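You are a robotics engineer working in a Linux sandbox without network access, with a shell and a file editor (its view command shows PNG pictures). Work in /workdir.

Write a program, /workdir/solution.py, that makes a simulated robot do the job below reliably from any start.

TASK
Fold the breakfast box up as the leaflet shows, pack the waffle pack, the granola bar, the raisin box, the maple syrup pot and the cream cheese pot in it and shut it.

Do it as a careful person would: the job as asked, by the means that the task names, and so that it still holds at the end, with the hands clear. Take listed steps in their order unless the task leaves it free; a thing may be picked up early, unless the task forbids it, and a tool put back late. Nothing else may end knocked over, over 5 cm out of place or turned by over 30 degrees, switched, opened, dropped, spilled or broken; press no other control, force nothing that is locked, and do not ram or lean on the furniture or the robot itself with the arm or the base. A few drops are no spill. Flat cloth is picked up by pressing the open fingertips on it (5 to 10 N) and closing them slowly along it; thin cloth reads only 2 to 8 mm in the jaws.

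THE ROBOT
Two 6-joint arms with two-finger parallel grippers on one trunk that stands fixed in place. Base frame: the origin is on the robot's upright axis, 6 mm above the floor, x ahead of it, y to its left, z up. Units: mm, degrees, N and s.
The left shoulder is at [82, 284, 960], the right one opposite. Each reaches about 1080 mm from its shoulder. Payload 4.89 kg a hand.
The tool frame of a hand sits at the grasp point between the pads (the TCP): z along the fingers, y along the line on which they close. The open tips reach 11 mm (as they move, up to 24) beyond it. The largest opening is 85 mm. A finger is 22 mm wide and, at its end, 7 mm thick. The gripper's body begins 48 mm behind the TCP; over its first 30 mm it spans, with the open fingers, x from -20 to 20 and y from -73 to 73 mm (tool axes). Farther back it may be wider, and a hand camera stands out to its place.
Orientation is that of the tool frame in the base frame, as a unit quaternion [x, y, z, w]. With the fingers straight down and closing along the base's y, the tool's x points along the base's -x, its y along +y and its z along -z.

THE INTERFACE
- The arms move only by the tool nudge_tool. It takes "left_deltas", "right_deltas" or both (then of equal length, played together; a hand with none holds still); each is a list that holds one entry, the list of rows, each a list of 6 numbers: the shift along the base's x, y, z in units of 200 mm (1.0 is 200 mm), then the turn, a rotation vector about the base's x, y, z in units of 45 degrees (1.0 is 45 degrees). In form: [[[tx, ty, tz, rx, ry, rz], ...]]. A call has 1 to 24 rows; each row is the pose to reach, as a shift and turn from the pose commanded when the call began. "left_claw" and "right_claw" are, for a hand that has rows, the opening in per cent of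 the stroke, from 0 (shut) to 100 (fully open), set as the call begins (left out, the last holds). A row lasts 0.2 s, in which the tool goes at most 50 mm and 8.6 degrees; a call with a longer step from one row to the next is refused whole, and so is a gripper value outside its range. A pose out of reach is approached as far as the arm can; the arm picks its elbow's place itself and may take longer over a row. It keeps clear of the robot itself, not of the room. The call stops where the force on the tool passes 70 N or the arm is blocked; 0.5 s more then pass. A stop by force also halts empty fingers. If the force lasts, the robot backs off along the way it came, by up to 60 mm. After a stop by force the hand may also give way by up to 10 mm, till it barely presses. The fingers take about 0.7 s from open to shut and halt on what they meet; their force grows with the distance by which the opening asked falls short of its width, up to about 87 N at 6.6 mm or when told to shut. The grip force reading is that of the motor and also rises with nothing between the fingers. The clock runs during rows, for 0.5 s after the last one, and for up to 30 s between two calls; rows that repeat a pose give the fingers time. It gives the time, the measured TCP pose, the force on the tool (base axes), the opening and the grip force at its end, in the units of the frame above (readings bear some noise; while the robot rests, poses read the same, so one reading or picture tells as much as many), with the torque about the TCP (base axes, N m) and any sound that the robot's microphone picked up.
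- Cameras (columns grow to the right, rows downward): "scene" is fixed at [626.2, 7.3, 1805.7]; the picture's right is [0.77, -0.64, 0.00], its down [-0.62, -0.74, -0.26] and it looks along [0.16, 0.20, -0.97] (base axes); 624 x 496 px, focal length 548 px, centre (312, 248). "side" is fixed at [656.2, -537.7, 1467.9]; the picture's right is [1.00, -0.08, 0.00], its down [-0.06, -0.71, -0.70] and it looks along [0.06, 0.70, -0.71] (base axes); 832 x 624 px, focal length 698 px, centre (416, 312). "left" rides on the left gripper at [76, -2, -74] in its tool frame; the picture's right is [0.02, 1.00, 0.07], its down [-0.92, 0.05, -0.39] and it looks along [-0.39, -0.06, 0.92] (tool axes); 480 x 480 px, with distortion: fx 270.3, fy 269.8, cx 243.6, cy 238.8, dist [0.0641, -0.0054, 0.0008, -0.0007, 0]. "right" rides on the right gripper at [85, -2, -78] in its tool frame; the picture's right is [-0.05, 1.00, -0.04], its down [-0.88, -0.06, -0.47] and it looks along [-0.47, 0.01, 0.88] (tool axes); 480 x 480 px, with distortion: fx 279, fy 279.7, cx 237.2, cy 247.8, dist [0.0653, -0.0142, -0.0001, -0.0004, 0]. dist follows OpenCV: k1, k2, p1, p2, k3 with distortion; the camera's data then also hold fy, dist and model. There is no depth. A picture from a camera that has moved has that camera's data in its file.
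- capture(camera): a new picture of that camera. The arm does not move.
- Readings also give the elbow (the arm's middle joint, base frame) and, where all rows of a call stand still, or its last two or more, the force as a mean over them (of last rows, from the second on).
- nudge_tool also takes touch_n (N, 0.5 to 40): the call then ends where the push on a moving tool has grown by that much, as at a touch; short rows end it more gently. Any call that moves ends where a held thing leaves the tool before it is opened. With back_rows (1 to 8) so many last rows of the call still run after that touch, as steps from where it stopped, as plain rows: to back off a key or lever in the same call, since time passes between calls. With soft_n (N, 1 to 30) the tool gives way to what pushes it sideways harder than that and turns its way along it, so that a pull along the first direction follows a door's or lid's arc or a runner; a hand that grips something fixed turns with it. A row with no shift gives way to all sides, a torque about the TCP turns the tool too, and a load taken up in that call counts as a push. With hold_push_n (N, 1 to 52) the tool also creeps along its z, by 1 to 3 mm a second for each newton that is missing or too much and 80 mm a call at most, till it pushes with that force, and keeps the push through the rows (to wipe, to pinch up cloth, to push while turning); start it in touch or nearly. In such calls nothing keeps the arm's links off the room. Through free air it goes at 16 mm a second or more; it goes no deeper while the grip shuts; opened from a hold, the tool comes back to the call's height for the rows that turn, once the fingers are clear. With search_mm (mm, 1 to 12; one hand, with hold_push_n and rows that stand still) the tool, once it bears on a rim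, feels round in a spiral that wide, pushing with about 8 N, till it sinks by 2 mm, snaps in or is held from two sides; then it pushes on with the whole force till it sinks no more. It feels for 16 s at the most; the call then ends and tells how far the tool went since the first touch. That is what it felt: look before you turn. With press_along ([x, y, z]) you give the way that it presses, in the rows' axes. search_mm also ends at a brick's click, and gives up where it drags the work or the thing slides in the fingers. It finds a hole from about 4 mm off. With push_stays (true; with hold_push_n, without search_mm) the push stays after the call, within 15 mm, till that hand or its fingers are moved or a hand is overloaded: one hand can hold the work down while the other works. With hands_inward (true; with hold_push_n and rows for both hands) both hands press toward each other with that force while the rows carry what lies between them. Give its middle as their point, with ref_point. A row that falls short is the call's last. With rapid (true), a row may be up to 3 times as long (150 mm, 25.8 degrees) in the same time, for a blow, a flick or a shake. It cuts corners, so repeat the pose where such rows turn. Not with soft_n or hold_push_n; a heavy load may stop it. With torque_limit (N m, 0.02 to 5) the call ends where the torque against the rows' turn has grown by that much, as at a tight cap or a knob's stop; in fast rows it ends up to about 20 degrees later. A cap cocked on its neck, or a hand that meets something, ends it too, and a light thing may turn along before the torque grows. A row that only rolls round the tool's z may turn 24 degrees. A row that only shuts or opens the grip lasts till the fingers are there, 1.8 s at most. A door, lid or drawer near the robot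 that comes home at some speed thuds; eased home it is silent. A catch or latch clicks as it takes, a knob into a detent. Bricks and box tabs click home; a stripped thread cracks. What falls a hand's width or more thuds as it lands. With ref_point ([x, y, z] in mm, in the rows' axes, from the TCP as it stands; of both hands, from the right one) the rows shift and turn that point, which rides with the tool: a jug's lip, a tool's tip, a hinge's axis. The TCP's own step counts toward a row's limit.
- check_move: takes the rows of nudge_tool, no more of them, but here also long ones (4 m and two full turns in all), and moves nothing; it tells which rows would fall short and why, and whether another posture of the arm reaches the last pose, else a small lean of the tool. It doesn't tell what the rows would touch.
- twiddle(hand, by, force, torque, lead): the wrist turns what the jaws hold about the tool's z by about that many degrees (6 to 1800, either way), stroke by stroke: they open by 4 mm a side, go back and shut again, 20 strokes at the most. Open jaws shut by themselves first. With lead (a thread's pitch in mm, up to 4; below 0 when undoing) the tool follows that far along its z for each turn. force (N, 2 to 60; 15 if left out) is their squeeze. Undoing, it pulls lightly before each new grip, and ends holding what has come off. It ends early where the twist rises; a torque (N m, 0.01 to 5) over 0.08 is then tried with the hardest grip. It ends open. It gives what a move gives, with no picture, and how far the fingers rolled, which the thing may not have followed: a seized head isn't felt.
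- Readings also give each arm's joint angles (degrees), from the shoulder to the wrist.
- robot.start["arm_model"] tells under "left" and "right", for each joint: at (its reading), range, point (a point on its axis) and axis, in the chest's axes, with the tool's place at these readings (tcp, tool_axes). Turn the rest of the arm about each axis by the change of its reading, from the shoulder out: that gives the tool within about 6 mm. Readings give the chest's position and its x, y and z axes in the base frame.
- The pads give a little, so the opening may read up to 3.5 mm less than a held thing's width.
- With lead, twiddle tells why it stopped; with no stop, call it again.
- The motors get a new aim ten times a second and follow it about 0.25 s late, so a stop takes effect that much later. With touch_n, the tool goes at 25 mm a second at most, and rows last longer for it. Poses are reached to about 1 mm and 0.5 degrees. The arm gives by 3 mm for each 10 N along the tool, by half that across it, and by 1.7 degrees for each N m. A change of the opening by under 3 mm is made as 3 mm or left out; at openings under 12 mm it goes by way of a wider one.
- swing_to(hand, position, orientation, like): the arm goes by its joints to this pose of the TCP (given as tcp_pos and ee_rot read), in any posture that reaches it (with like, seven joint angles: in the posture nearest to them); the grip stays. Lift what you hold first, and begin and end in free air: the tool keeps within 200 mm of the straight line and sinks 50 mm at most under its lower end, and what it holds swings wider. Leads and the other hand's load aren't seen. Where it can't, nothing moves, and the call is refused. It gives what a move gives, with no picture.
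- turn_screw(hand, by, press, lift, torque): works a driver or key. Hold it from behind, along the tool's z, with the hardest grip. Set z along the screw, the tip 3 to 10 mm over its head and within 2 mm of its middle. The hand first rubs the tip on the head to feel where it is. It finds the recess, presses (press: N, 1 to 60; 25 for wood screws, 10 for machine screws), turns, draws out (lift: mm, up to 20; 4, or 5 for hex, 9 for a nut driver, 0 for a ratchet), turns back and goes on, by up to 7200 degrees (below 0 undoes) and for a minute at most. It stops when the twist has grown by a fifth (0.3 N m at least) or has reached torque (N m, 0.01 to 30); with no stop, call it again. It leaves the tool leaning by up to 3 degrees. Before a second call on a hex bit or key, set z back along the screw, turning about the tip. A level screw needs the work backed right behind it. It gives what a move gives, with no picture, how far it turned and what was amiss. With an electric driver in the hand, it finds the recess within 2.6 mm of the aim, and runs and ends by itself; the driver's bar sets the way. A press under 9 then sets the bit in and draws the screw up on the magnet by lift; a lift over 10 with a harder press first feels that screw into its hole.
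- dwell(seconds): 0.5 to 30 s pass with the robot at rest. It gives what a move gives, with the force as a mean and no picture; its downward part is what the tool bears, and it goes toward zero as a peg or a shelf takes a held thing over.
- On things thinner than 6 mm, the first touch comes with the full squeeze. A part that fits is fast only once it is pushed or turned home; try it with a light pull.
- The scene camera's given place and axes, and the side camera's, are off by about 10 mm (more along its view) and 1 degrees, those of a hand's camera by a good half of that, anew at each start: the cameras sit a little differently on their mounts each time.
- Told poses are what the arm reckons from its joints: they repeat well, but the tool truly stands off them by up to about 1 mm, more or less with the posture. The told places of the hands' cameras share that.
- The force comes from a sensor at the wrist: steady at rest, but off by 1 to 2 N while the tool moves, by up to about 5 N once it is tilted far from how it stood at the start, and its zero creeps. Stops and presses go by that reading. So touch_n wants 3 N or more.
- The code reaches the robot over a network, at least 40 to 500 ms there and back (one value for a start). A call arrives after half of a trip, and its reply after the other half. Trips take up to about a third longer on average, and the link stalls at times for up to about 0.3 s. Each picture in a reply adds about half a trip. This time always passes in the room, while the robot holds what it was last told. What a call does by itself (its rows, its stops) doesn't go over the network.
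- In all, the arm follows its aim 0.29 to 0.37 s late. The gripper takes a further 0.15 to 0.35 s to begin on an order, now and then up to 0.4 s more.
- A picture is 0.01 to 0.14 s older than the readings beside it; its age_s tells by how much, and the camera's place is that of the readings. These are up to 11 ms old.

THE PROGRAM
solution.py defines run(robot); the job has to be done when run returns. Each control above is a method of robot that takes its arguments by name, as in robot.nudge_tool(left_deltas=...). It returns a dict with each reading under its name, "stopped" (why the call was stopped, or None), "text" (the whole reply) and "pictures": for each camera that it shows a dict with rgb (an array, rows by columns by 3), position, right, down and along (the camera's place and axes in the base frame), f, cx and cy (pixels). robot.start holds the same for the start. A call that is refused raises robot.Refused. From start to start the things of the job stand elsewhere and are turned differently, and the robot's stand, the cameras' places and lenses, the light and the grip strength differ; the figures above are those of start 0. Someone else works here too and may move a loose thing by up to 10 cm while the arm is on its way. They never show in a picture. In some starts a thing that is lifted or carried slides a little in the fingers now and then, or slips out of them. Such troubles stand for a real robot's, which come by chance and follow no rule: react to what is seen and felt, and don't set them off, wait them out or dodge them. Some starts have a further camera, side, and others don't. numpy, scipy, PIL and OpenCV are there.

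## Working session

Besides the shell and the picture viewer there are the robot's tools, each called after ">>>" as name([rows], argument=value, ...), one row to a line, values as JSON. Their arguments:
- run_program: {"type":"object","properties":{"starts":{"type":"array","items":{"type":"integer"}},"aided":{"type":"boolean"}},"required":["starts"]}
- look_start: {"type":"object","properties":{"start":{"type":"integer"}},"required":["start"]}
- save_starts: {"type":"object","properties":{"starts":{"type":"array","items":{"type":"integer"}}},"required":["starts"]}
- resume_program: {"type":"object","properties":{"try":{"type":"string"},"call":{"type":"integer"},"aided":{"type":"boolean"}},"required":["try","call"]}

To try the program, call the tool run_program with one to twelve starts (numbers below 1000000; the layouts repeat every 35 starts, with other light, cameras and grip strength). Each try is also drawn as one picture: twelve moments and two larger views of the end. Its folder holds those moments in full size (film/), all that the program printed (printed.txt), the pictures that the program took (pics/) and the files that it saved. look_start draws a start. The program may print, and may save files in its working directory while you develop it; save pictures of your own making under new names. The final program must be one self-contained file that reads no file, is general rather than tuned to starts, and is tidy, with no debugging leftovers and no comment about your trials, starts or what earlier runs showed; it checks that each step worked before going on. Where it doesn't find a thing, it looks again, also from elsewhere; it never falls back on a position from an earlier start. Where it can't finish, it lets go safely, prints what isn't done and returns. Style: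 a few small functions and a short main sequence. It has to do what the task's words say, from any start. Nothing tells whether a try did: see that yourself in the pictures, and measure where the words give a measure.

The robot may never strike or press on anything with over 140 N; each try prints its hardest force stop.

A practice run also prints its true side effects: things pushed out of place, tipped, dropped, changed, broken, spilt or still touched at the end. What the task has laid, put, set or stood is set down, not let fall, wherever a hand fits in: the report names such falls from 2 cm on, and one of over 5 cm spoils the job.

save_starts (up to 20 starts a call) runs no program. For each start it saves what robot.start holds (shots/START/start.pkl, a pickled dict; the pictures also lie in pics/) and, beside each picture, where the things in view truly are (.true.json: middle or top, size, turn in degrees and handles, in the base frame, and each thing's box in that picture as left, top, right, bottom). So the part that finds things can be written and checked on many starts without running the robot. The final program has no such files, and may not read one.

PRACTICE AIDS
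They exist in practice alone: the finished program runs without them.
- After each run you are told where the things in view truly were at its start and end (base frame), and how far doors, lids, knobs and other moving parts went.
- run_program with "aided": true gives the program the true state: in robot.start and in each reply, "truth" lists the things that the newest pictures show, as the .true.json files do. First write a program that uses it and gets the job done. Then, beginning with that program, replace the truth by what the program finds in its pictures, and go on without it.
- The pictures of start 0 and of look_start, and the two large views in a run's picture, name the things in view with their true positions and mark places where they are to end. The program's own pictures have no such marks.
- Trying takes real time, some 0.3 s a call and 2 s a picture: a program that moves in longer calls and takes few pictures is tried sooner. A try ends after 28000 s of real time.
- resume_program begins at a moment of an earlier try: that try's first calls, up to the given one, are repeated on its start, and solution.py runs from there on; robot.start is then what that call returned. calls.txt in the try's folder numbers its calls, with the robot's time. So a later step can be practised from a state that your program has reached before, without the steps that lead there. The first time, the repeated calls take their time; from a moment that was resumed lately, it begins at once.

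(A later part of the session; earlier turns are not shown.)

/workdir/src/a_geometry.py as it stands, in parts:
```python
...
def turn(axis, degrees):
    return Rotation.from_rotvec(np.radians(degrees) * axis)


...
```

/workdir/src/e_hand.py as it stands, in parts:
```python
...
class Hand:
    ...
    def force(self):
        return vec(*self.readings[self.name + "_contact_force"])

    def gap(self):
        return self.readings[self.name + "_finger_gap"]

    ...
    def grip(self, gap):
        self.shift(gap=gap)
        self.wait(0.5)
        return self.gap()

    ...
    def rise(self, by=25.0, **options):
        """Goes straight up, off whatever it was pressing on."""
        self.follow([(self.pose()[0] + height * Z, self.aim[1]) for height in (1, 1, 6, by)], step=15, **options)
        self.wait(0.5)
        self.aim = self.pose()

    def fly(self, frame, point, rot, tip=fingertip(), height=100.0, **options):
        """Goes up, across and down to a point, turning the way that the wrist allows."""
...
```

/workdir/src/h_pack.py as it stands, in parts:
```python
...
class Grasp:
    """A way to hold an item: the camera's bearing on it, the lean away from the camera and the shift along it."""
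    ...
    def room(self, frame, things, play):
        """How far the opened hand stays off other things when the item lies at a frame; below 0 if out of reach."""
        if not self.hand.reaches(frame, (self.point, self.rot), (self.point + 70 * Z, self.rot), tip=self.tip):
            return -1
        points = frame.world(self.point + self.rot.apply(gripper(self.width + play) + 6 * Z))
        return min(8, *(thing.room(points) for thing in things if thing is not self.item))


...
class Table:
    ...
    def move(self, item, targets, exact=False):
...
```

```bash
cd /workdir && cat src/d_food.py src/e_hand.py src/f_find.py
```

```text
# ---------------------------------------------------------------- the food

BROWN, CREAM, GREY = (105, 55, 25), (235, 225, 200), np.full(3, 1 / 3, np.float32)
FOOD = {    # usual size, word on the label, its letters' height, the label's colour and its ink
    "waffle pack": ((100, 50, 20), "WAFFLES", 13, (230, 175, 70), BROWN),
    "granola bar": ((100, 32, 18), "GRANOLA", 12, (75, 150, 50), CREAM),
    "raisin box": ((50, 36, 18), "RAISINS", 7, (105, 55, 140), CREAM),
    "maple syrup pot": ((44, 44, 19), "MAPLE", 10, (175, 80, 25), CREAM),
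    "cream cheese pot": ((44, 44, 19), "CHEESE", 10, (65, 125, 190), CREAM)}


class Item(Frame):
    """A piece of food: the middle of its top, the way its label reads, and its size."""

    def __init__(self, name):
        super().__init__((0, 0, 0))
        self.name, self.usual, self.round = name, vec(*FOOD[name][0]), name.endswith("pot")
        self.size = self.usual

    def outline(self):
        corners = [polar(0.5, a) for a in range(0, 360, 30)] if self.round else [polar(0.707, a) for a in range(45, 360, 90)]
        return dotted(corners * self.size) - 10 * Z

    def room(self, points):
        """How far points stay off the item."""
        x, y, z = self.local(points).T
        length, width, _ = self.size / 2
        return np.maximum(np.hypot(x, y) - width if self.round else np.maximum(abs(x) - length, abs(y) - width), z).min()

    def label(self, step):
        """The label, drawn with so many millimetres to a pixel."""
        (length, width, _), word, letters, colour, ink = FOOD[self.name]
        image, text = np.zeros((4 * width, 4 * length), np.float32), np.zeros((100, 500), np.uint8)

        def patch(half, top, height):
            return image[int(4 * top):int(4 * (top + height)), int(2 * length - 4 * half):int(2 * length + 4 * half)]

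        if self.round:
            patch(12, 10, 4)[:] = 0.5
        else:
            patch(length / 2, 0, 0.28 * width)[:] = 1
            patch(0.55 * width if length > 60 else 12, 0.09 * width, 0.14 * width)[:] = 0.6
        cv2.putText(text, word, (10, 80), cv2.FONT_HERSHEY_SIMPLEX if self.round else cv2.FONT_HERSHEY_TRIPLEX, 2.5, 1, 7)
        x, y, w, h = cv2.boundingRect(text)
        line = patch(14.7 if self.round else 0.402 * length, 0.53 * width - letters / 2, letters)
        line[:] = cv2.resize(text[y:y + h, x:x + w], line.shape[::-1])
        image = cv2.resize(cv2.GaussianBlur(image, (0, 0), 2 + 2 * step), (length // step, width // step))
        rows, columns = (8 // step, 6 // step) if self.round else (2 // step, 2 // step)
        return (colour + image[rows:-rows, columns:-columns, None] * (vec(*ink) - colour)).astype(np.float32)

    def likeness(self, image, label, step):
        """How well each place in an image matches the label: as a whole, in its lettering and in its tint."""
        def detail(picture):
            return picture - cv2.GaussianBlur(picture, (0, 0), 5 / step)

        rows, columns, _ = label.shape
        seen, drawn = detail(cv2.GaussianBlur(image @ GREY, (0, 0), 0.7)), detail(label @ GREY)
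        seen[::2, ::2] += 12        # keeps plain ground from matching anything
        whole, lettering = (cv2.matchTemplate(seen[top:], drawn[top:], cv2.TM_CCOEFF_NORMED) for top in (0, int(0.36 * rows)))
        tint = cv2.blur(image - (image @ GREY)[..., None], (columns, rows), anchor=(0, 0))[:len(whole), :len(whole[0])]
        wanted = label.mean((0, 1)) - label.mean()
        agreement = tint @ wanted / (np.linalg.norm(tint, axis=-1) * np.linalg.norm(wanted) + 1)
        return 0.3 * whole + 0.7 * np.minimum(whole, lettering + 0.1) - 0.5 * np.maximum(0.8 - agreement, 0)

    def candidates(self, view, middle, span, count):
        """The places and headings round a spot on the table that look most like the label."""
        label, steps, found = self.label(2), np.arange(-span, span + 1, 2.0), []
        for yaw in range(0, 360, 4):
            scale = 1.035 if yaw % 8 else 0.965
            points = Frame(middle + self.usual[2] * Z, yaw).world(scale * grid(steps, -steps))
            _, score, _, (u, v) = cv2.minMaxLoc(self.likeness(view.colours(points), label, 2))
            found.append((score, points[v:v + len(label), u:u + len(label[0])].mean((0, 1)), yaw))
        best = []
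        for entry in sorted(found, key=lambda entry: -entry[0]):
            if all(np.linalg.norm(entry[1] - other[1]) > 20 for other in best):
                best.append(entry)
        return best[:count]

    def measure(self, view, place, yaw):
        """Fits the label closely, from a rough place and heading of the top."""
        label = self.label(1)
        rows, columns, _ = label.shape
        points = grid(np.arange(columns) - (columns - 1) / 2, (rows - 1) / 2 - np.arange(rows))

        def mismatch(values):
            seen = view.colours(Frame((*values[:2], place[2]), values[2]).world(points * values[3] / 100))
            return -self.likeness(seen, label, 1)[0, 0]

        start = vec(*place[:2], yaw, 100)
        found = minimize(mismatch, start, method="Nelder-Mead", bounds=list(zip(start - 12, start + 12)),
                         options={"initial_simplex": start + 3 * np.eye(5, 4) - 1, "xatol": 0.1, "fatol": 1e-3})
        return -found.fun, vec(*found.x[:2], place[2]), found.x[2], found.x[3] / 100

    def spot(self, looks, span):
        """Takes the best match in some (view, middle) pairs for the item; tells whether it is good enough."""
        match, place, yaw, scale = max((self.measure(view, *entry[1:]) for view, middle in looks
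                                        for entry in self.candidates(view, middle, span, 2)), key=lambda entry: entry[0])
        log(f'spot {self.name[:5]} {match:.2f} {ferr(self, place, yaw, scale)}')  #D
        if match < (0.7 if self.round else 0.62):
            return False
        self.put(place, yaw)
        self.size = self.usual * scale
        return True


# ---------------------------------------------------------------- moving

class Hand:
    """One arm with its gripper and camera."""

    def __init__(self, robot, name, readings):
        self.robot, self.name, self.readings = robot, name, readings
        self.side = 1 if name == "left" else -1
        self.shoulder, self.mount, self.aim, self.clicks = vec(60, 420 * self.side, 960), np.zeros(6), self.pose(), 0

    def pose(self):
        return vec(*self.readings[self.name + "_tcp_pos"]), Rotation.from_quat(self.readings[self.name + "_ee_rot"])

    def force(self):
        return vec(*self.readings[self.name + "_contact_force"])

    def gap(self):
        return self.readings[self.name + "_finger_gap"]

    def holds(self):
        return self.readings[self.name + "_grip_force"] > 10

    def where(self, frame, tip=fingertip()):
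        position, rot = self.pose()
        return frame.local(position + rot.apply(tip))

    def posture(self, position, rot):
        """The reach that the arm has to spare at a pose, and its last joint's angle."""
        wrist = position - 242 * rot.apply(Z) - self.shoulder
        across = polar(1, bearing(wrist) + self.side * np.degrees(np.arcsin(133 / np.hypot(*wrist[:2]))) + 90)
        ahead, seen = np.cross(rot.apply(Z), across), rot.inv().apply(across)
        spare = 817 - np.linalg.norm(wrist - (wrist @ across) * across - 100 * ahead / np.linalg.norm(ahead))
        return spare, np.degrees(np.arctan2(seen[0], seen[1]))

    def reaches(self, frame, *way, tip=fingertip(), margin=6):
        postures = [self.posture(*pose) for pose in poses_of(frame, way, tip)]
        return all(spare > margin and abs(roll) < 172 for spare, roll in postures)

    def note(self, reply):
        self.readings.update(reply)
        self.clicks += reply["text"].count("click")
        return reply["text"]

    def follow(self, way, gap=None, step=45.0, **feel):
        """Goes straight through TCP poses; tells whether it got there rather than ending at a touch."""
        poses, (p0, r0) = [], self.aim
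        for p, r in way:
            twist = (r * r0.inv()).as_rotvec()
            count = int(max(np.linalg.norm(p - p0) / step, np.degrees(np.linalg.norm(twist)) / 8)) + 1
            poses += [(p0 + (p - p0) * t, Rotation.from_rotvec(twist * t) * r0) for t in np.arange(1, count + 1) / count]
            p0, r0 = p, r
        claw = {} if gap is None else {self.name + "_claw": float(np.clip(gap / 0.85, 0, 100))}
        for first in range(0, len(poses), 24):
            (p0, r0), part = self.aim, poses[first:first + 24]
            rows = [[*(p - p0) / 200, *(r * r0.inv()).as_rotvec(degrees=True) / 45] for p, r in part]
            text = self.note(self.robot.nudge_tool(**{self.name + "_deltas": [rows]}, **claw, **feel))
            self.aim, claw = part[-1], {}
            if self.readings["stopped"] or "out of reach" in text:
                self.aim = self.pose()
                lags = [np.linalg.norm(p - self.aim[0]) + 100 * (r * self.aim[1].inv()).magnitude() for p, r in part]
                if "left the tool" in text:
                    return self.follow(poses[first + np.argmin(lags):], gap, step, **feel)
                if feel:
                    return False
                if lags[-1] > 5:
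                    raise Failed(f"the {self.name} hand stopped: {self.readings['stopped'] or 'out of reach'}")
        return True

    def move(self, frame, *way, tip=fingertip(), **options):
        """Takes a point of the tool through (point, attitude) pairs given in a frame."""
        return self.follow(poses_of(frame, way, tip), **options)

    def shift(self, by=0.0, **options):
        return self.follow([(self.aim[0] + by, self.aim[1])], **options)

    def wait(self, seconds):
        self.note(self.robot.dwell(seconds=seconds))

    def grip(self, gap):
        self.shift(gap=gap)
        self.wait(0.5)
        return self.gap()

    def press(self, frame, rot, force=40.0, above=10):
        """Comes down on a spot with shut fingers and stays there, pushing straight down."""
        self.fly(frame, above * Z, rot, gap=0)
        free = self.force()
        while (self.force() - free)[2] < 5:
            if self.where(frame)[2] < -above:
                raise Failed(f"the {self.name} hand felt nothing to press on")
            self.shift(-4 * Z)
        for share in (0.6, 1, 1):
            self.shift((self.force() - free - share * force * Z) / (4, 4, 2.5), step=5)

    def rise(self, by=25.0, **options):
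        """Goes straight up, off whatever it was pressing on."""
        self.follow([(self.pose()[0] + height * Z, self.aim[1]) for height in (1, 1, 6, by)], step=15, **options)
        self.wait(0.5)
        self.aim = self.pose()

    def fly(self, frame, point, rot, tip=fingertip(), height=100.0, **options):
        """Goes up, across and down to a point, turning the way that the wrist allows."""
        (p0, r0), (p1, r1) = self.aim, *poses_of(frame, [(point, rot)], tip)
        over0, over1 = (vec(*p[:2], max(p[2], frame.origin[2] + height + 24)) for p in (p0, p1))
        yaw = 2 * bearing((r1 * r0.inv()).as_quat()[::-1])
        yaw += 360 * round((self.posture(p0, r0)[1] - self.posture(p1, r1)[1] - yaw) / 360)
        tilt, across = (r1 * (turn(Z, yaw) * r0).inv()).as_rotvec(), []
        for t in np.linspace(0, 1, 5):
            p, r = over0 + (over1 - over0) * t, Rotation.from_rotvec(tilt * t) * turn(Z, yaw * t) * r0
            across.append((p + polar(1.2 * max(5 - self.posture(p, r)[0], 0), bearing(self.shoulder - p)), r))
        self.follow(across + [(p1, r1)], **options)

    def view(self):
        return View(self.robot.capture(camera=self.name)["pictures"][self.name], self.mount)

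    def look(self, point, distance=250.0, roll=0.0, lean=0):
        """Takes a picture with the fingers pointing at a spot, leaning as far as the reach calls for."""
        home, spot = bearing(self.shoulder - point), Frame(point)
        for lean in range(lean, 46, 5):
            rot = attitude(180 + roll, home, lean)
            if self.reaches(spot, (rot.apply(-distance * Z), rot)):
                break
        self.fly(spot, rot.apply(-distance * Z), rot, gap=85)
        self.wait(0.5)
        return self.view()

    def park(self):
        spot = Frame((520, 450 * self.side, 1010))
        if np.linalg.norm(self.where(spot)) > 10:
            self.rise()
            self.fly(spot, 0 * Z, DOWN, height=0)


def poses_of(frame, way, tip):
    return [(frame.world(point) - (frame.rot * rot).apply(tip), frame.rot * rot) for point, rot in way]


# ---------------------------------------------------------------- finding the box

def overview(left, right):
    """The scene camera's picture, with the arms out of the way."""
    left.park()
    right.park()
    return View(left.robot.capture(camera="scene")["pictures"]["scene"])


def survey(left, right):
    """Finds the blank, feels the table's height and learns from the blank how the hands' cameras sit."""
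    for _ in range(3):
        box, scene, views = Box((800, 150, 740), 15), overview(left, right), []
        search(box, scene, 280, 70)
        fit(box, [scene])
        left.press(box, attitude(180, 90, 25), above=25)
        box.put(box.origin + (left.where(box)[2] - 3.3) * Z, box.yaw)
        left.rise()
        for hand, y, roll in ((left, 80, 0), (right, 0, 30)):
            views += [hand.look(box.world((0, y, 0)) - 50 * abs(way) * X, 260, roll + 90 * way, 0 if way else 25)
                      for way in (-1, 0, 1)]
            hand.park()
        search(box, views[1], 140, 30)
        share = fit(box, views, [left.mount, right.mount])
        log(f'survey {share:.2f} {err(box)}')  #D
        if share > 0.7:
            scene = overview(left, right)
            scene.mount = np.zeros(6)
            fit(box, views + [scene], [scene.mount])
            return box, find_edge(Frame(box.origin), views + [scene])
    raise Failed("the blank was not found")


def locate(hand, box, x=0, y=0, distance=200):
    """Looks at a part of the box, in other ways too if need be, and corrects where the box is thought to lie."""
    known = box.origin, box.yaw
    for farther, roll in ((0, 0), (50, 40), (50, -40)):
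        view = hand.look(box.world((x, y, 0)), distance + farther, roll, 15)
        for span in (0, 120):
            search(box, view, span, span / 5)
            share = fit(box, [view])
            log(f'locate {hand.name[0]} {share:.2f} {err(box)}')  #D
            if share > 0.5:
                return view
            box.put(*known)
    raise Failed("the box was lost from sight")
```

```bash
cd /workdir && cat src/g_fold.py src/h_pack.py src/i_shut.py src/y_dbg.py g5.py
```

```text
# ---------------------------------------------------------------- folding

def scoop(hand, crease, width, finger, push=12):
    """Rubs a flat panel's edge upward with the inside of a finger, so that a finger fits under it afterwards."""
    def felt(angle):
        return crease.rot.inv().apply(hand.force() - free) @ turn(Y, -angle).apply(X)

    tip, rot = fingertip(85, finger), attitude(90 * finger, 0, 5)
    hand.fly(crease, (width + 7, 0, 8), rot, tip=tip, gap=85, height=80)
    free = hand.force()
    hand.move(crease, ((width + 7, 0, -4), rot), tip=tip, step=6)
    level = hand.where(crease, tip)[2]
    log('down', hand, crease, tip)  #D
    level = level - 1.2 if level > -2.8 else 0.5        # beyond the table's edge nothing bears the finger
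    for radius in np.arange(width + 1, width - 14, -2.0):
        hand.move(crease, ((radius, 0, level), rot), tip=tip, step=3)
        if felt(0) > push / 2:
            break
    radius += (felt(0) - push) / 4
    hand.move(crease, ((radius, 0, level), rot), tip=tip)
    log('push', hand, crease, tip)  #D
    for angle in range(0, 36, 6):
        radius += np.clip((felt(angle) - push) / 4, -1, 1)
        hand.move(crease, (arc(radius, angle + 6), rot), tip=tip, step=2)
    hand.move(crease, ((width + 10, 0, 30), rot), tip=tip)
    log('off')  #D


def bend(hand, crease, width, finger, angle):
    """Pushes a lifted panel over from beneath and holds it there while its crease sets."""
    def at(a):
        return arc(width - np.interp(a, [5, 45, 70], [3, 7, 11]), a), attitude(90 * finger, 0, np.interp(a, [50, 120], [15, 25]))

    tip, asked = fingertip(85, finger), angle
    hand.move(crease, ((width + 10, 0, 1), at(0)[1]), *map(at, np.linspace(1, angle, 20)), tip=tip)
    for _ in range(4):
        x, _, z = hand.where(crease, tip)
        asked = min(asked + angle - bearing((x, z - 1.5)), angle + 16)
        hand.move(crease, at(asked), tip=tip)
        hand.wait(2)
    log('dwell', hand, crease, tip)  #D
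    hand.move(crease, *map(at, np.linspace(angle, 55, 5)), (at(55)[0] + 50 * Z, at(55)[1]), tip=tip)


def fold_panel(hand, box, name, along, finger, angle):
    """Stands a flat panel up; the card springs back to three fifths of the angle."""
    _, (x, y, outward), outline = PANELS[name]
    width, spot = np.max((outline - vec(x, y)) @ polar(1, outward)[:2]), (x / 2, 0.7 * y + 80 * hand.side)
    locate(hand, box, *spot)
    box.loose |= {other for other in PANELS if name in (other, PANELS[other][0])}
    box.angles[name] = 0.6 * angle
    for attempt in range(3):
        crease = box.crease(name).child(0, along + 8 * finger * attempt)
        scoop(hand, crease, width, finger, 12 + 3 * attempt)
        bend(hand, crease, width, finger, angle)
        seen = folded_by(box, locate(hand, box, *spot), name)
        log(f'{name} seen {seen}')  #D
        if seen > 40:
            return box.loose.remove(name)
    raise Failed(f"the {name} would not fold")


def drag(hand, box, goal, x, y, rot):
    """Takes the box by a standing wall and slides it to another place."""
    for _ in range(3):
        locate(hand, box)
        hand.fly(box, (x, y, 25), rot, gap=45, height=80)
        held = hand.grip(0) > 1
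        if held:
            hand.follow([poses_of(frame, [((x, y, 25), rot)], fingertip())[0] for frame in box.toward(goal)])
            box.put(goal.origin, goal.yaw)
        log('drag', hand, box)  #D
        hand.grip(40)
        hand.rise(60)
        if held:
            return
    raise Failed("the box could not be taken by its wall")


def ear_way(name, camera, *angles):
    """Grips on an upright ear as it swings in, in the box's frame."""
    x, y, outward = PANELS[name][1]
    headings = outward + np.sign(x * y) * vec(*angles)
    return [(vec(x, y, 36) + polar(33, heading), attitude(heading + camera)) for heading in headings]


def fold_ear(hand, box, name):
    swing = np.linspace(0, 147, 22)
    camera = 180 if hand.reaches(box, *ear_way(name, 180, *swing), margin=-50) else 0
    hand.fly(box, *ear_way(name, camera, -12)[0], gap=50, height=80)
    hand.move(box, *ear_way(name, camera, 0), gap=0)
    hand.wait(0.5)
    hand.move(box, *ear_way(name, camera, *swing))
    hand.wait(7)
    log(f'{name} {camera}', hand, box)  #D
    if hand.gap() < 1:
        raise Failed(f"the {name} was not in the fingers")
    hand.move(box, *ear_way(name, camera, *np.linspace(147, 88, 9)))
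    hand.grip(25)
    hand.rise(45)
    box.angles[name] = 90
    log('rel')  #D


def roll_front(hand, box):
    """Lifts the front wall where it overhangs the table and rolls its inner wall over the ears."""
    crease, under = box.crease("front wall"), attitude(-90, -50, 45)
    corner, middle = crease.child(0, -88), crease.child(0, -25)
    hand.fly(corner, arc(90, 0, 25) - 47 * Y, under, gap=0)
    hand.move(corner, *[(arc(90, a, 25 - a / 4), under) for a in np.linspace(0, 75, 12)])
    log('75', hand, box)  #D
    hand.move(corner, (arc(100, 30, 25), under))
    hand.move(middle, ((115, 0, 45), attitude(-90, 0, 25)))
    log('behind', hand, box)  #D
    hand.move(middle, *[(arc(88, a, 6), attitude(-90, 0, 31 - a / 5)) for a in np.linspace(30, 90, 10)])
    roll = [(arc(35, a, np.interp(a, [90, 180], [6, 3])) + (-1, 0, 53), attitude(-90, 0, max(0, (180 - a) / 7)))
            for a in range(95, 231, 5)]
    hand.move(middle, *roll)
    hand.wait(7)
    log('rolled', hand, box)  #D
    hand.move(middle, *roll[:-14:-4], ((-25, 0, 100), attitude(-90)))
    log('rel')  #D


def lock_front(hand, holder, box):
    """Straddles the doubled wall, stands it up, pinches it and presses its tabs into their slots."""
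    def astride(angle, inward, radius):
        return arc(radius, angle, -inward), attitude(-90, 0, 90 - angle)

    middle, tip = box.crease("front wall").child(0, -25), fingertip(44)
    hand.move(middle, astride(53, 16, 80), tip=tip, gap=44)
    hand.move(middle, astride(53, 16, 62), astride(60, 16, 48), astride(75, 20, 45), astride(90, 20, 42),
              astride(90, 20, 28), tip=tip, step=5)
    log('astride', hand, box, tip)  #D
    holder.park()
    for gap, inward, radius in ((36, 16, 20), (30, 13, 9), (0, 3.4, 10)):
        hand.move(middle, astride(90, inward, radius), tip=fingertip(gap), gap=gap, step=3)
    hand.wait(2)
    log('pinch', hand, box)  #D
    thickness = hand.gap()
    hand.grip(40)
    hand.rise(65)
    hand.press(middle.child(-6, 0, z=55), attitude(-90), 25)
    hand.wait(2)
    log(f'top {hand.clicks}', hand, box)  #D
    hand.rise()
    if not 5 < thickness < 12 or hand.clicks + holder.clicks < 2:
        raise Failed("the front wall's tabs did not click home")
    box.angles.update({"front wall": 90, "wall top": 90, "inner wall": 90})


def folding_places(right, edge):
    """Where the front wall overhangs the table and the right hand still reaches the farthest ear."""
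    way = ear_way("right front ear", 0, *range(0, 150, 20))
    for y in range(300, -500, -10):
        if min(right.posture(*pose)[0] for pose in poses_of(edge.child(62, y), way, fingertip())) > 20:
            return [edge.child(62, y - nearer) for nearer in (60, 40, 20, 0)]
    raise Failed("the table is out of reach")


def fold_tray(left, right, box, place):
    """Sides, ears and front wall; one hand holds the base down while the other folds."""
    right.park()
    locate(left, box, 0, 70)
    left.press(box.child(50, -15), attitude(180, 90, 25))
    fold_panel(right, box, "left side", 50, 1, 150)
    left.park()
    drag(right, box, place, -101.5, -45, attitude(-90, -90, 20))
    locate(right, box)
    right.press(box.child(-25, 0), attitude(180, -100, 25))
    fold_panel(left, box, "right side", 30, 1, 150)
    fold_ear(left, box, "right back ear")
    fold_ear(left, box, "left back ear")
    right.park()
    locate(left, box, 0, 70)
    left.press(box.child(-10, 25), attitude(180, 100, 25))
    locate(right, box, 0, -90)
    fold_ear(right, box, "right front ear")
    fold_ear(right, box, "left front ear")
    right.park()
    left.rise()
    left.press(box.child(15, 25), attitude(180, 95, 22))
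    locate(right, box, 0, -90)
    roll_front(right, box)
    lock_front(right, left, box)
    drag(right, box, box.child(53, -55), 0, -88, attitude(180))


def fold_lid(left, right, box):
    """Stands the wings and the flap up while the lid lies on the table."""
    locate(right, box, 0, 70)
    right.press(box.child(0, 195), attitude(180, -110, 28))
    fold_panel(left, box, "right wing", 0, 1, 158)
    fold_panel(left, box, "left wing", 0, -1, 158)
    fold_panel(left, box, "flap", 0, 1, 120)
    left.park()
    right.rise()


# ---------------------------------------------------------------- packing

SLOTS = {   # x, y and heading in the box: room for the fingers between the items, and for wings and flap at the walls
    "raisin box": (-15, 60, 0), "waffle pack": (-45, -19, 90), "granola bar": (15, -19, 90),
    "cream cheese pot": (62, 35, 0), "maple syrup pot": (62, -30, 0)}
WORK_AREA = vec(*[(x, y, 0) for y in range(-204, 364, 9) for x in np.linspace(-1, 1, 30) * (102 if y < -150 else 155 if y < -90 else 175)])


def gripper(gap):
    """Points on the outside of the fingers, the body and the camera, from the middle of the tips."""
    back = np.arange(0, 86, 3.5)
    x, y = np.interp(back, [38, 45], [11, 20]), gap / 2 + np.interp(back, [0, 18, 49, 85], [7, 9, 22, 42])
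    return np.vstack([np.c_[a * x, b * y, -back] for a in (-1, 0, 1) for b in (-1, 1)]
                     + [(a, b, -d) for a, d in ((100, 85), (-60, 100)) for b in (-25, 0, 25)])


class Grasp:
    """A way to hold an item: the camera's bearing on it, the lean away from the camera and the shift along it."""

    def __init__(self, hand, item, camera, lean, along):
        across = 0 if item.size[0] < 60 and (camera + 45) % 180 > 90 else 1
        self.skew = 0 if item.round else abs((camera + 90 * across) % 180 - 90)
        self.hand, self.item, self.rot = hand, item, attitude(camera, camera + 180, lean)
        self.least, skew, tilt = item.size[across], np.radians(min(self.skew, 60)), np.radians(abs(lean))
        self.width = self.least / np.cos(skew) + 22 * np.tan(skew)
        self.tip = fingertip(min(self.width, 85)) - 6 * Z
        self.point = vec(along, 0, 4 + 11 * np.sin(tilt) + 6 * np.cos(tilt) - item.usual[2])
        self.cost = abs(lean) + 2 * self.skew + abs(along) + 4 * hand.side + 3 * (1 - across)

    def room(self, frame, things, play):
        """How far the opened hand stays off other things when the item lies at a frame; below 0 if out of reach."""
        if not self.hand.reaches(frame, (self.point, self.rot), (self.point + 70 * Z, self.rot), tip=self.tip):
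            return -1
        points = frame.world(self.point + self.rot.apply(gripper(self.width + play) + 6 * Z))
        return min(8, *(thing.room(points) for thing in things if thing is not self.item))


def plan_move(hands, item, targets, exact, things):
    """The plainest grasp that serves both where the item lies and at a target; an exact one keeps its heading."""
    grasps = [Grasp(hand, item, camera, lean, along) for hand in hands for camera in range(0, 360, 10)
              for lean in range(-20, 51, 10) for along in ((0, -25, 25) if item.size[0] > 60 else (0,))]
    rooms = {grasp: grasp.room(item, things, 12) for grasp in grasps
             if (grasp.cost < 30 and not grasp.skew if exact else grasp.skew <= 30)}
    for grasp in sorted((grasp for grasp in rooms if rooms[grasp] > 0), key=lambda g: g.cost - 3 * rooms[g]):
        for target in targets:
            turned = [target.child(0, 0, yaw) for yaw in range(0, 360, 180 if exact and not item.round else 10)]
            best = max(turned, key=lambda frame: grasp.room(frame, things, 6))
            if grasp.room(best, things, 6) > 0:
                return grasp, best
    return None


def squeeze(grasp):
    """Shuts the fingers step by step, no further than it takes to hold the item."""
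    for gap in np.arange(grasp.width + 1, grasp.least - 9, -3.0):
        grasp.hand.grip(gap)
        ilog(f'ask{gap:.1f}', grasp.hand, grasp.item, grasp.item)  #D
        if grasp.hand.holds():
            return True
    return False


def transfer(grasp, target):
    """Picks the item up and sets it down at the target, unless it is not there or gets away."""
    hand, item, pose, tip = grasp.hand, grasp.item, (grasp.point, grasp.rot), grasp.tip
    lift = 68 if target.origin[2] > item.origin[2] else 32
    hand.fly(item, grasp.point + 25 * Z, grasp.rot, tip=tip, gap=grasp.width + 12)
    if hand.move(item, pose, tip=tip, step=2, touch_n=4) and squeeze(grasp):
        hand.fly(target, grasp.point + 30 * Z, grasp.rot, tip=tip, height=lift + 10, step=30)
        ilog('carried', hand, item, target)  #D
        if hand.holds():
            hand.move(target, pose, tip=tip, step=2, touch_n=4)
            ilog('down', hand, item, target)  #D
            item.put(target.origin, target.yaw)
    hand.grip(grasp.width + 6)
    hand.rise(70)
    ilog('left', hand, item, target)  #D


class Table:
    """The food on the table, and the two hands that move it."""

    def __init__(self, hands, box, edge):
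        self.hands, self.box, self.edge, self.food = hands, box, edge, [Item(name) for name in SLOTS]
        self.end = 0.0      # how far along its edge the table goes to the right

    def take_over(self, hand):
        for other in self.hands:
            if other is not hand:
                other.park()
        return hand

    def look(self, point, distance, roll=0):
        spot = vec(*point[:2], self.edge.origin[2])
        hand = max(self.hands, key=lambda hand: min(hand.posture(spot, DOWN)[0], -20) - 20 * hand.side)
        return self.take_over(hand).look(spot, distance, roll + 15 - 15 * hand.side), spot

    def scan(self, items):
        """Looks all over the table, and again from other sides, until the items are found."""
        for roll, ys in ((0, (-450, -230)), (50, (-450, -250, -50, 150))):
            looks = [self.look(self.edge.world((x, y, 0)), 260, roll) for y in ys for x in (130, 310)]
            items = [item for item in items if not item.spot(looks, 260)]
            if not items:
                return [view for view, _ in looks]
        raise Failed(f"the {items[0].name} was not found")

    def find(self, item):
        """Measures an item from close by."""
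        for roll in (0, 40, -40):
            if item.spot([self.look(item.origin, 130, roll)], 130):
                return
            if roll > 0:
                self.scan([item])
        raise Failed(f"the {item.name} could not be made out")

    def move(self, item, targets, exact=False):
        plan = plan_move(self.hands, item, targets, exact, [self.box, *self.food])
        print('plan', item.name, len(targets), plan and (plan[0].hand.name, plan[0].cost, plan[0].skew, plan[1].origin))  #D
        if plan:
            self.take_over(plan[0].hand)
            transfer(*plan)
            self.find(item)
        return bool(plan)

    def put_aside(self, item, keep_off):
        """Moves an item to the nearest place within easy reach where it has room all round."""
        spots = [self.edge.child(x, y, 0, item.usual[2]) for x in range(70, 340, 20) for y in np.arange(self.end + 90, 0, 20)]
        others = np.vstack([keep_off] + [other.world(other.outline()) for other in self.food if other is not item])
        spots = [spot for spot in spots if self.hands[1].posture(spot.origin, DOWN)[0] > 30
                 and np.hypot(*(others - spot.origin).T[:2]).min() > np.hypot(*item.size[:2]) / 2 + 20]
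        self.move(item, sorted(spots, key=lambda spot: np.linalg.norm(spot.origin - item.origin))[:20])

    def clear(self, places):
        """Finds the food, picks the place with the least of it in the blank's way, and moves that aside."""
        end = find_edge(self.edge.child(250, -420, 90), self.scan(self.food))
        self.end = self.edge.local(end.origin)[1]
        print('end', self.end)  #D
        swept = {place: np.vstack([frame.world(WORK_AREA) for frame in self.box.toward(place)]) for place in places}
        place = min(places, key=lambda place: sum(item.room(swept[place]) < 5 for item in self.food))
        for item in 2 * self.food:
            if item.room(swept[place]) < 5:
                self.find(item)
                self.put_aside(item, swept[place])
        return place

    def packed(self, item):
        x, y, _ = self.box.local(item.world(item.outline())).T
        return abs(x).max() < 92 and -78 < y.min() and y.max() < 89

    def pack(self):
        for item in 3 * list(np.repeat(self.food, 2)):
            if not self.packed(item):
                locate(self.take_over(self.hands[1]), self.box)
                self.find(item)
                if not self.move(item, [self.box.child(*SLOTS[item.name], item.usual[2] + 3)], exact=True):
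                    self.put_aside(item, self.box.world(WORK_AREA))
        if not all(map(self.packed, self.food)):
            raise Failed("not in the box: " + ", ".join(item.name for item in self.food if not self.packed(item)))


# ---------------------------------------------------------------- back wall and lid

def hold_front(right, box):
    locate(right, box)
    right.press(box.child(0, -84, z=53), attitude(180, -90, 50), 20, above=14)
    log('hold', right, box)  #D


def push_upright(left, box):
    """Gets behind the half-raised lid and pushes it upright; gives the way that it took."""
    way = [((x, 0, 35), attitude(90, 0, 55)) for x in (280, 205)]
    way += [(arc(205, a, np.interp(a, [25, 70], [15, 6])), attitude(90, 0, 58 - a / 7)) for a in np.linspace(20, 90, 12)]
    left.fly(box.crease("back wall"), *way[0], gap=0, height=230)
    left.move(box.crease("back wall"), *way)
    log('upright', left, box)  #D
    return way


def raise_back_wall(left, right, box):
    """Lifts the lid by a wing, then creases the back wall upright; it sinks back part way until the lid is shut."""
    def by_wing(*angles):
        return [(arc(160, a, -24) + 92 * Y, turn(Y, -a) * attitude(180, 0, 55)) for a in angles]

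    hold_front(right, box)
    crease = box.crease("back wall")
    left.fly(crease, *by_wing(0)[0], gap=40)
    if left.grip(0) < 1:
        raise Failed("the lid could not be taken by its wing")
    left.move(crease, *by_wing(*range(0, 66, 5)))
    left.wait(7)
    log('65', left, box)  #D
    left.move(crease, *by_wing(*range(65, 24, -5)))
    left.grip(40)
    left.rise(80)
    log('rel')  #D
    way = push_upright(left, box)
    left.wait(7)
    left.move(crease, *way[::-1])
    left.park()
    right.rise()
    log('rest')  #D
    box.angles["back wall"] = 38
    box.loose |= {"back wall", "lid", "flap", "left wing", "right wing"}


def shut(left, right, box):
    """One finger brings the lid down while the other backs the wall; the right hand tucks the flap in."""
    def on_lid(angle):
        point = arc(72, 90 + angle, np.interp(angle, [0, 60], [4.5, 1])) + 53.1 * Z
        return point, attitude(90, 0, min(48, np.degrees(np.arccos((2.5 - point[0]) / 85))))

    left.park()
    hold_front(right, box)
    crease, tip, rot = box.crease("back wall"), fingertip(85, -1), attitude(180, -90, 50)
    push_upright(left, box)
    left.move(crease, ((45, 0, 135), attitude(90, 0, 48)))
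    left.grip(85)
    left.move(crease, *map(on_lid, range(0, 61, 4)), tip=tip)
    log('60', left, box, tip)  #D
    right.rise(10)
    right.move(box, ((0, -125, 72), rot))
    left.move(crease, on_lid(66), on_lid(72), tip=tip)
    log('72', left, box, tip)  #D
    right.move(box, *[((0, y, z), rot) for y, z in ((-105, 80), (-92, 74), (-80, 71))], step=5)
    log('tuck', right, box)  #D
    left.move(crease, on_lid(80), tip=tip, step=2)
    log('80', left, box, tip)  #D
    right.move(box, *[((0, y, z), rot) for y, z in ((-120, 70), (-120, 35), (-101, 35))])
    left.move(crease, on_lid(85), on_lid(90), tip=tip, step=2)
    left.wait(7)
    log('90', left, box, tip)  #D
    left.shift(crease.rot.apply((15, 0, 15)))
    right.move(box, ((0, -130, 35), rot))
    left.park()
    box.angles.update(dict.fromkeys(box.loose, 90))
    box.loose = set()
    log('free')  #D
    print(folded_by(box, locate(right, box), "lid", range(50, 96, 2)))


import builtins,json
np.set_printoptions(precision=1,suppress=True,linewidth=200)
LOG=open('log.txt','w')
def print(*a): builtins.print(*a,file=LOG,flush=True)
SH={'back wall':'BW','lid':'LID','left back ear':'lbe','left lid wing':'lw','right back ear':'rbe','right lid wing':'rw','left side':'LS','lid flap':'flap','right side':'RS','left front ear':'lfe','right front ear':'rfe','front wall':'FW','wall top':'WT','inner wall':'IW'}
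PIV={'back wall':(0,91.5),'front wall':(0,-91.5),'left side':(-101.5,0),'right side':(101.5,0)}
class Spy:
    def __init__(s,robot):
        global SPY
        SPY=s; s.r=robot; s.start=robot.start; s.Refused=robot.Refused; s.T={}; s.n=0; s.cracks=0; s.shown={}; s.now={}; s.note(robot.start,'start')
    def note(s,r,name):
        s.cracks+='crack' in r['text']
        if r.get('truth'):
            s.now={t['name']:t for t in r['truth']}; s.T.update(s.now)
            if name in('capture','start'): open('truth.jsonl','a').write(json.dumps([s.n,s.T,list(s.now)])+'\n')
        ex=[l for l in r['text'].split('\n') if l and not l.startswith(('time','left_','right_','chest')) and 'joints allow' not in l and 'stops so far' not in l]
        if ex and name in('nudge_tool','dwell','swing_to'): print('   !',s.n,*[e[:75] for e in ex])
    def __getattr__(s,name):
        def f(**k):
            r=getattr(s.r,name)(**k); s.n+=1; s.note(r,name); return r
        return f
def true_box(z):
    bx=SPY.T['breakfast box']; A=[(0,0)];P=[bx['centre'][:2]]
    for n,p in PIV.items():
        t=SPY.now.get('breakfast box '+n)
        if t: A.append(p);P.append(t['pivot'][:2])
    A=np.array(A,float)@[1,1j];P=np.array(P)@[1,1j]
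    w=((P-P.mean())*np.conj(A-A.mean())).sum()+4000*np.exp(1j*np.radians(bx['yaw'])); w/=abs(w); c=P.mean()-w*A.mean()
    return Frame((c.real,c.imag,z),np.degrees(np.angle(w)))
def err(box):
    if 'breakfast box' not in SPY.T: return f'at{box.origin} {box.yaw:.1f}'
    t=true_box(SPY.T['breakfast box']['centre'][2]-1.5); return f'err{box.origin-t.origin} {box.yaw-t.yaw:.1f}'
def log(tag,h=None,fr=None,tip=fingertip()):
    b=SPY.T.get('breakfast box',{})
    st={SH[n[14:]]:round(t['now']) for n,t in sorted(SPY.now.items()) if 'now' in t}
    if b: st['box']=tuple(int(v) for v in (*b['centre'],b['yaw'],b['tilt']))
    st={k:v for k,v in st.items() if np.max(abs(np.array(SPY.shown.get(k,0))-v))>1}
    a=' '.join(f'{k}={v}'.replace(' ','') for k,v in st.items()); SPY.shown.update(st)
    s=f'{h.name[0]}{h.where(fr,tip)} F{fr.rot.inv().apply(h.force()).round().astype(int)} g{h.gap():.0f}' if h else ''
    print(' '.join(f'{SPY.n} {tag} {s} | {a}'.split()).replace('[ ','['))
def ferr(it,p,yaw,sc):
    t=SPY.now.get(it.name)
    if not t: return f'at{p} {yaw:.0f} w{it.usual[1]*sc:.1f}'
    return f"err{p[:2]-t['centre'][:2]} {(yaw-t.get('yaw',0)+90)%180-90:.0f} w{it.usual[1]*sc-t['size'][1]:.1f}"
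def ilog(tag,h,it,fr):
    t=SPY.now.get(it.name); s=f"{fr.local(vec(*t['centre']))} yaw{(t.get('yaw',0)-fr.yaw+90)%180-90:.0f} tilt{t.get('tilt',0):.0f}" if t else ''
    log(f"{tag} gap{h.gap():.1f} gf{h.readings[h.name+'_grip_force']:.0f} {s}")
def run(robot):
    robot=Spy(robot); rd=dict(robot.start); L,R=Hand(robot,'left',rd),Hand(robot,'right',rd)
    box,edge=survey(L,R); table=Table((L,R),box,edge); place=table.clear(folding_places(R,edge)); print(edge.origin,edge.yaw,place.origin,L.mount,R.mount)
    fold_tray(L,R,box,place); fold_lid(L,R,box); print('=='); raise_back_wall(L,R,box); table.pack(); shut(L,R,box); R.park()
```

```bash
cd /workdir && cat g6.py; echo ------; cat g7.py; ls runs | tail -5; cat runs/039*/log.txt | head -60
```

```text
def run(robot):
    robot=Spy(robot); rd=dict(robot.start); L,R=Hand(robot,'left',rd),Hand(robot,'right',rd)
    L.park(); B=SPY.T['breakfast box']; z=B['centre'][2]-1.5; box=Box((*B['centre'][:2],z),B['yaw']); food=[]
    for n in FOOD:
        if n in SPY.T:
            i=Item(n); t=SPY.T[n]; i.put((*t['centre'][:2],z+i.usual[2]),t.get('yaw',0)); i.size=vec(*t['size']); food.append(i)
    for i in food:
        gs=[g for g in (Grasp(R,i,c,l,0) for l in (0,10,20,30) for c in (0,180)) if g.room(i,[box]+food,12)>0]
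        if not gs: continue
        g=gs[0]; R.fly(i,g.point,g.rot,tip=g.tip,gap=g.width+12); o=''
        for d in np.arange(1.5,-8,-.5):
            R.grip(g.width+d+4); R.shift(gap=g.width+d); a=rd['right_grip_force']; R.wait(.5)
            o+=f" {d}:{R.gap()-g.width:.1f}/{rd['right_grip_force']:.1f}"
            if SPY.cracks: SPY.cracks=0; o+=' CRACK'; break
        print(i.name[:5],i.size,o); R.grip(g.width+10); R.rise(70)
    R.grip(0); print(rd['right_grip_force'])
------
def run(robot):
    robot=Spy(robot); rd=dict(robot.start); L,R=Hand(robot,'left',rd),Hand(robot,'right',rd)
    L.park(); B=SPY.T['breakfast box']; z=B['centre'][2]-1.5; box=Box((*B['centre'][:2],z),B['yaw']); food=[]
    for n in FOOD:
        if n in SPY.T:
            i=Item(n); t=SPY.T[n]; i.put((*t['centre'][:2],z+i.usual[2]),t.get('yaw',0)); i.size=vec(*t['size']); food.append(i)
    for i in food:
        gs=[g for g in (Grasp(R,i,c,l,0) for l in (0,10,20,30) for c in (0,180)) if g.room(i,[box]+food,12)>0]
        if not gs or i.round: continue
        g=gs[0]; R.fly(i,g.point,g.rot,tip=g.tip,gap=g.width+12); o=''
        t=SPY.T[i.name]; o=f"{i.local(vec(*t['centre']))}"
        for d in range(0,-8,-1):
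            o+=f"\n  {d}:"
            for k in range(3):
                R.shift(gap=g.width+d+8); p,r=R.aim
                R.follow([(p+Z*.01+r.apply(X)*v,r) for v in (-3,0,0,0,0)],gap=g.width+d)
                for j in range(3): o+=f" {R.gap()-g.width:.1f}/{rd['right_grip_force']:.1f}"; R.wait(.5)
                o+=' |'
                if SPY.cracks: break
            R.move(i,(g.point+20*Z,g.rot),tip=g.tip); up=SPY.T[i.name]['centre'][2]-z-9; R.move(i,(g.point,g.rot),tip=g.tip,step=6)
            o+=f" up{up:.0f}"
            if SPY.cracks: SPY.cracks=0; o+=' CRACK'; break
        print(i.name[:5],i.size,o); R.grip(g.width+10); R.rise(70)
037_start40
037_start59
038_start59
039_start0
039_start59
   ! 108 heard: crack
waffl [97. 48. 19.] [  0.    0.  -10.5]
  0: 0.3/1.0 0.3/1.0 0.3/0.2 | 0.3/0.2 0.3/0.7 0.3/0.1 | 0.3/0.3 0.3/0.3 0.3/0.9 | up20
  -1: -0.1/2.7 -0.1/3.2 -0.1/3.2 | -0.1/5.5 -0.1/4.9 -0.1/5.5 | -0.1/3.1 -0.1/3.4 -0.1/3.1 | up20
  -2: -0.4/9.7 -0.4/9.7 -0.4/9.8 | -0.4/9.6 -0.4/9.7 -0.4/8.8 | -0.4/8.7 -0.4/8.8 -0.4/8.9 | up20
  -3: -0.8/12.9 -0.8/12.8 -0.8/13.7 | -1.5/14.9 -1.5/14.7 -1.5/15.1 | -1.1/10.7 -1.1/10.4 -1.1/10.6 | up20
  -4: -1.5/13.7 -1.5/14.0 -1.5/14.0 | -1.5/14.6 -1.5/14.3 -1.5/14.7 | -2.2/16.2 -2.2/15.4 -2.2/15.6 | up20
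  -5: -2.5/15.1 -2.5/15.2 -2.5/14.6 | -2.5/15.5 -2.5/16.4 -2.5/15.4 | -2.9/16.4 -2.9/17.0 -2.9/16.6 | up20
  -6: -3.9/17.4 -3.9/17.0 -3.9/16.9 | up20 CRACK
   ! 154 heard: crack stopped in row 5 (right hand): the held thing left the tool; the commanded 
grano [102.  33.  18.] [ 0.   0.  -9.5]
  0: 0.2/0.0 0.2/0.1 0.2/0.0 | 0.2/0.0 0.2/0.1 0.2/0.0 | 0.2/0.0 0.2/0.0 0.2/0.0 | up-0
  -1: -0.5/2.0 -0.5/1.6 -0.5/1.1 | -0.5/1.1 -0.5/1.2 -0.5/1.6 | -0.5/0.9 -0.5/0.7 -0.5/0.1 | up20
  -2: -1.9/0.0 -1.9/0.1 -1.9/0.0 | up-0 CRACK
   ! 228 stopped in row 5 (right hand): the held thing left the tool; the commanded 
raisi [48. 35. 19.] [ 0.   0.  -8.5]
  0: 0.3/0.0 0.3/0.0 0.3/0.0 | 0.3/0.0 0.3/0.1 0.3/0.1 | 0.3/0.0 0.3/0.1 0.3/0.0 | up0
  -1: -0.7/2.7 -0.7/2.7 -0.7/3.2 | -0.4/1.8 -0.4/1.5 -0.4/1.6 | -0.4/1.4 -0.4/1.0 -0.4/1.4 | up20
  -2: -1.1/9.0 -1.1/9.0 -1.1/8.8 | -0.7/8.8 -0.7/8.5 -0.7/8.5 | -0.7/8.7 -0.7/8.4 -0.7/8.1 | up20
  -3: -1.1/13.7 -1.1/13.6 -1.1/13.8 | -1.1/16.2 -1.1/15.9 -1.1/15.8 | -2.1/2.0 -2.1/1.3 -2.1/2.3 | up20
  -4: -2.5/9.7 -2.5/9.9 -2.5/9.8 | -2.5/9.0 -2.5/8.9 -2.5/9.3 | -2.5/8.8 -2.5/8.9 -2.5/8.8 | up20
  -5: -2.5/13.8 -2.5/13.3 -2.5/14.1 | -3.2/15.4 -3.2/15.3 -3.2/15.7 | -3.2/19.0 -3.2/19.4 -3.2/19.0 | up20
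  -6: -3.2/20.2 -3.2/21.3 -3.2/20.4 | -3.5/21.9 -3.5/21.7 -3.5/22.0 | -3.5/18.3 -3.5/18.6 -3.5/18.6 | up20
  -7: -3.9/23.2 -3.9/23.6 -3.9/22.7 | -3.9/23.1 -3.9/23.0 -3.9/22.7 | -4.2/23.4 -4.2/23.3 -4.2/23.5 | up20
   ! 40 heard: crack stopped in row 5 (right hand): the held thing left the tool; the commanded 
waffl [103.  52.  19.] [  0.    0.  -10.5]
  0: 0.4/0.2 0.4/0.0 0.4/0.0 | 0.4/0.0 0.4/0.0 0.4/0.1 | 0.4/0.2 0.4/0.0 0.4/0.0 | up0
  -1: -0.3/1.4 -0.3/1.0 -0.3/1.2 | -0.3/0.5 -0.3/0.9 -0.3/0.2 | -0.3/0.6 -0.3/1.2 -0.3/1.3 | up20
  -2: -1.2/0.0 -1.2/0.1 -1.2/0.1 | up0 CRACK
grano [99. 32. 19.] [ 0.   0.  -8.5]
  0: -0.1/0.0 -0.1/0.0 -0.1/0.3 | -0.1/0.2 -0.1/0.1 -0.1/0.5 | -0.1/0.2 -0.1/0.4 -0.1/0.2 | up0
  -1: -0.8/1.2 -0.8/1.3 -0.8/1.8 | -0.3/1.3 -0.3/1.1 -0.3/0.6 | -0.3/0.5 -0.3/0.5 -0.3/0.8 | up20
  -2: -0.8/3.0 -0.8/3.2 -0.8/3.8 | -1.2/6.1 -1.2/6.1 -1.2/5.7 | -0.8/3.5 -0.8/3.3 -0.8/3.6 | up22
  -3: -1.2/11.7 -1.2/11.7 -1.2/11.3 | -1.2/9.5 -1.2/9.9 -1.2/9.6 | -1.2/9.7 -1.2/9.8 -1.2/9.2 | up22
  -4: -1.6/15.1 -1.6/14.9 -1.6/14.7 | -1.6/16.7 -1.6/17.1 -1.6/16.5 | -1.6/16.7 -1.6/17.2 -1.6/16.9 | up20
  -5: -2.1/17.6 -2.1/17.6 -2.1/17.3 | -2.1/17.8 -2.1/17.2 -2.1/17.8 | -2.1/17.2 -2.1/17.6 -2.1/17.3 | up20
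  -6: -3.2/19.2 -3.2/19.6 -3.2/18.8 | -3.2/19.4 -3.2/19.2 -3.2/19.5 | -3.2/18.1 -3.2/18.7 -3.2/18.4 | up20
  -7: -3.6/21.0 -3.6/21.1 -3.6/20.8 | -4.1/23.8 -4.1/23.7 -4.1/24.4 | -4.1/20.3 -4.1/20.8 -4.1/21.1 | up20
   ! 222 heard: crack stopped in row 5 (right hand): the held thing left the tool; the commanded 
raisi [51. 36. 18.] [ 0.   0.  -9.5]
  0: 0.3/0.1 0.3/0.0 0.3/0.1 | 0.3/0.1 0.3/0.1 0.3/0.2 | 0.3/0.2 0.3/0.1 0.3/0.0 | up-0
  -1: 0.1/3.4 0.1/3.9 0.1/3.5 | 0.1/6.5 0.1/5.5 0.1/5.8 | -1.2/0.0 -1.2/0.4 -1.2/0.2 | up-0 CRACK
```

View /workdir/start0/pics/000_side.png

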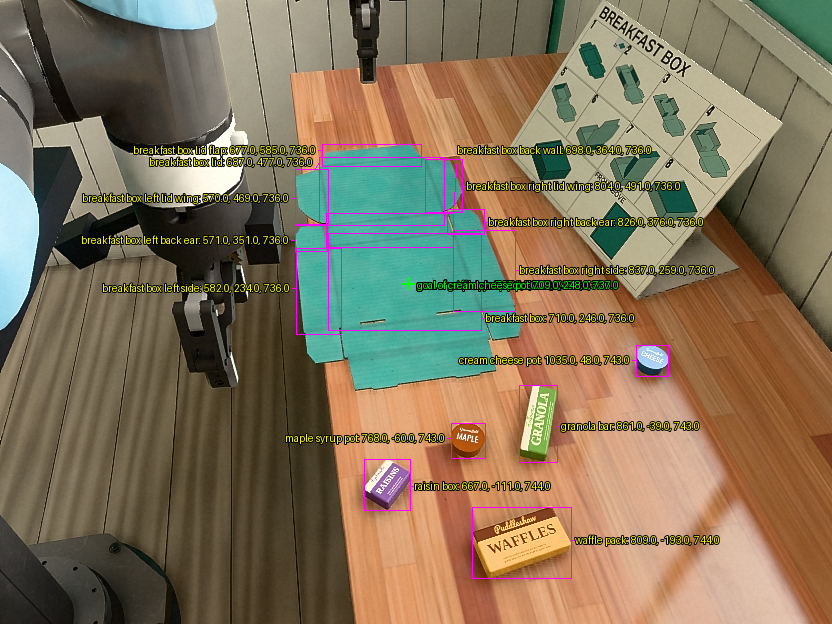

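```bash
cd /workdir && head -6 g6.py > g8.py && cat >> g8.py <<'EOF'
    rng=np.random.default_rng(); out=open('grips.jsonl','w')
    for i in food:
        gs=[g for g in (Grasp(R,i,c,l,0) for l in (0,20,-20,35) for c in (0,180)) if g.room(i,[box]+food,12)>0]
        if not gs or i.round: continue
        gs=[g for g in gs if (g.rot*gs[0].rot.inv()).magnitude()<1][:2]
        g=gs[0]; R.fly(i,g.point,g.rot,tip=g.tip,gap=g.width+12); w=g.width
        for k in range(70):
            g=gs[rng.integers(len(gs))]
            c=dict(n=i.name[:4],k=k,lean=g.cost+4,step=int(rng.choice([3,5,8,14])),level=int(rng.choice([-1,-2,-2,-3])),up=int(rng.choice([-2,2,8])),
                   skew=int(rng.choice([0,0,-4,4])),tilt=int(rng.choice([0,0,-4,4])))
            R.move(i,(g.point+(c['up']+(1.5 if c['tilt'] else 0))*Z,turn(Z,c['skew'])*turn(X,c['tilt'])*g.rot),tip=g.tip)
            R.grip(w+c['level']+c['step']); c['pre']=SPY.cracks; R.grip(w+c['level'])
            c.update(gap=round(R.gap()-w,1),f=rd['right_grip_force'],crack=SPY.cracks,size=SPY.T[i.name]['size'],fz=R.force()[2])
            R.grip(w+9); c['post']=SPY.cracks
            out.write(json.dumps(c)+'\n'); out.flush()
            if SPY.cracks: SPY.cracks=0; break
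        R.rise(70)
EOF
./bd g8.py
```

```text
(no output)
```

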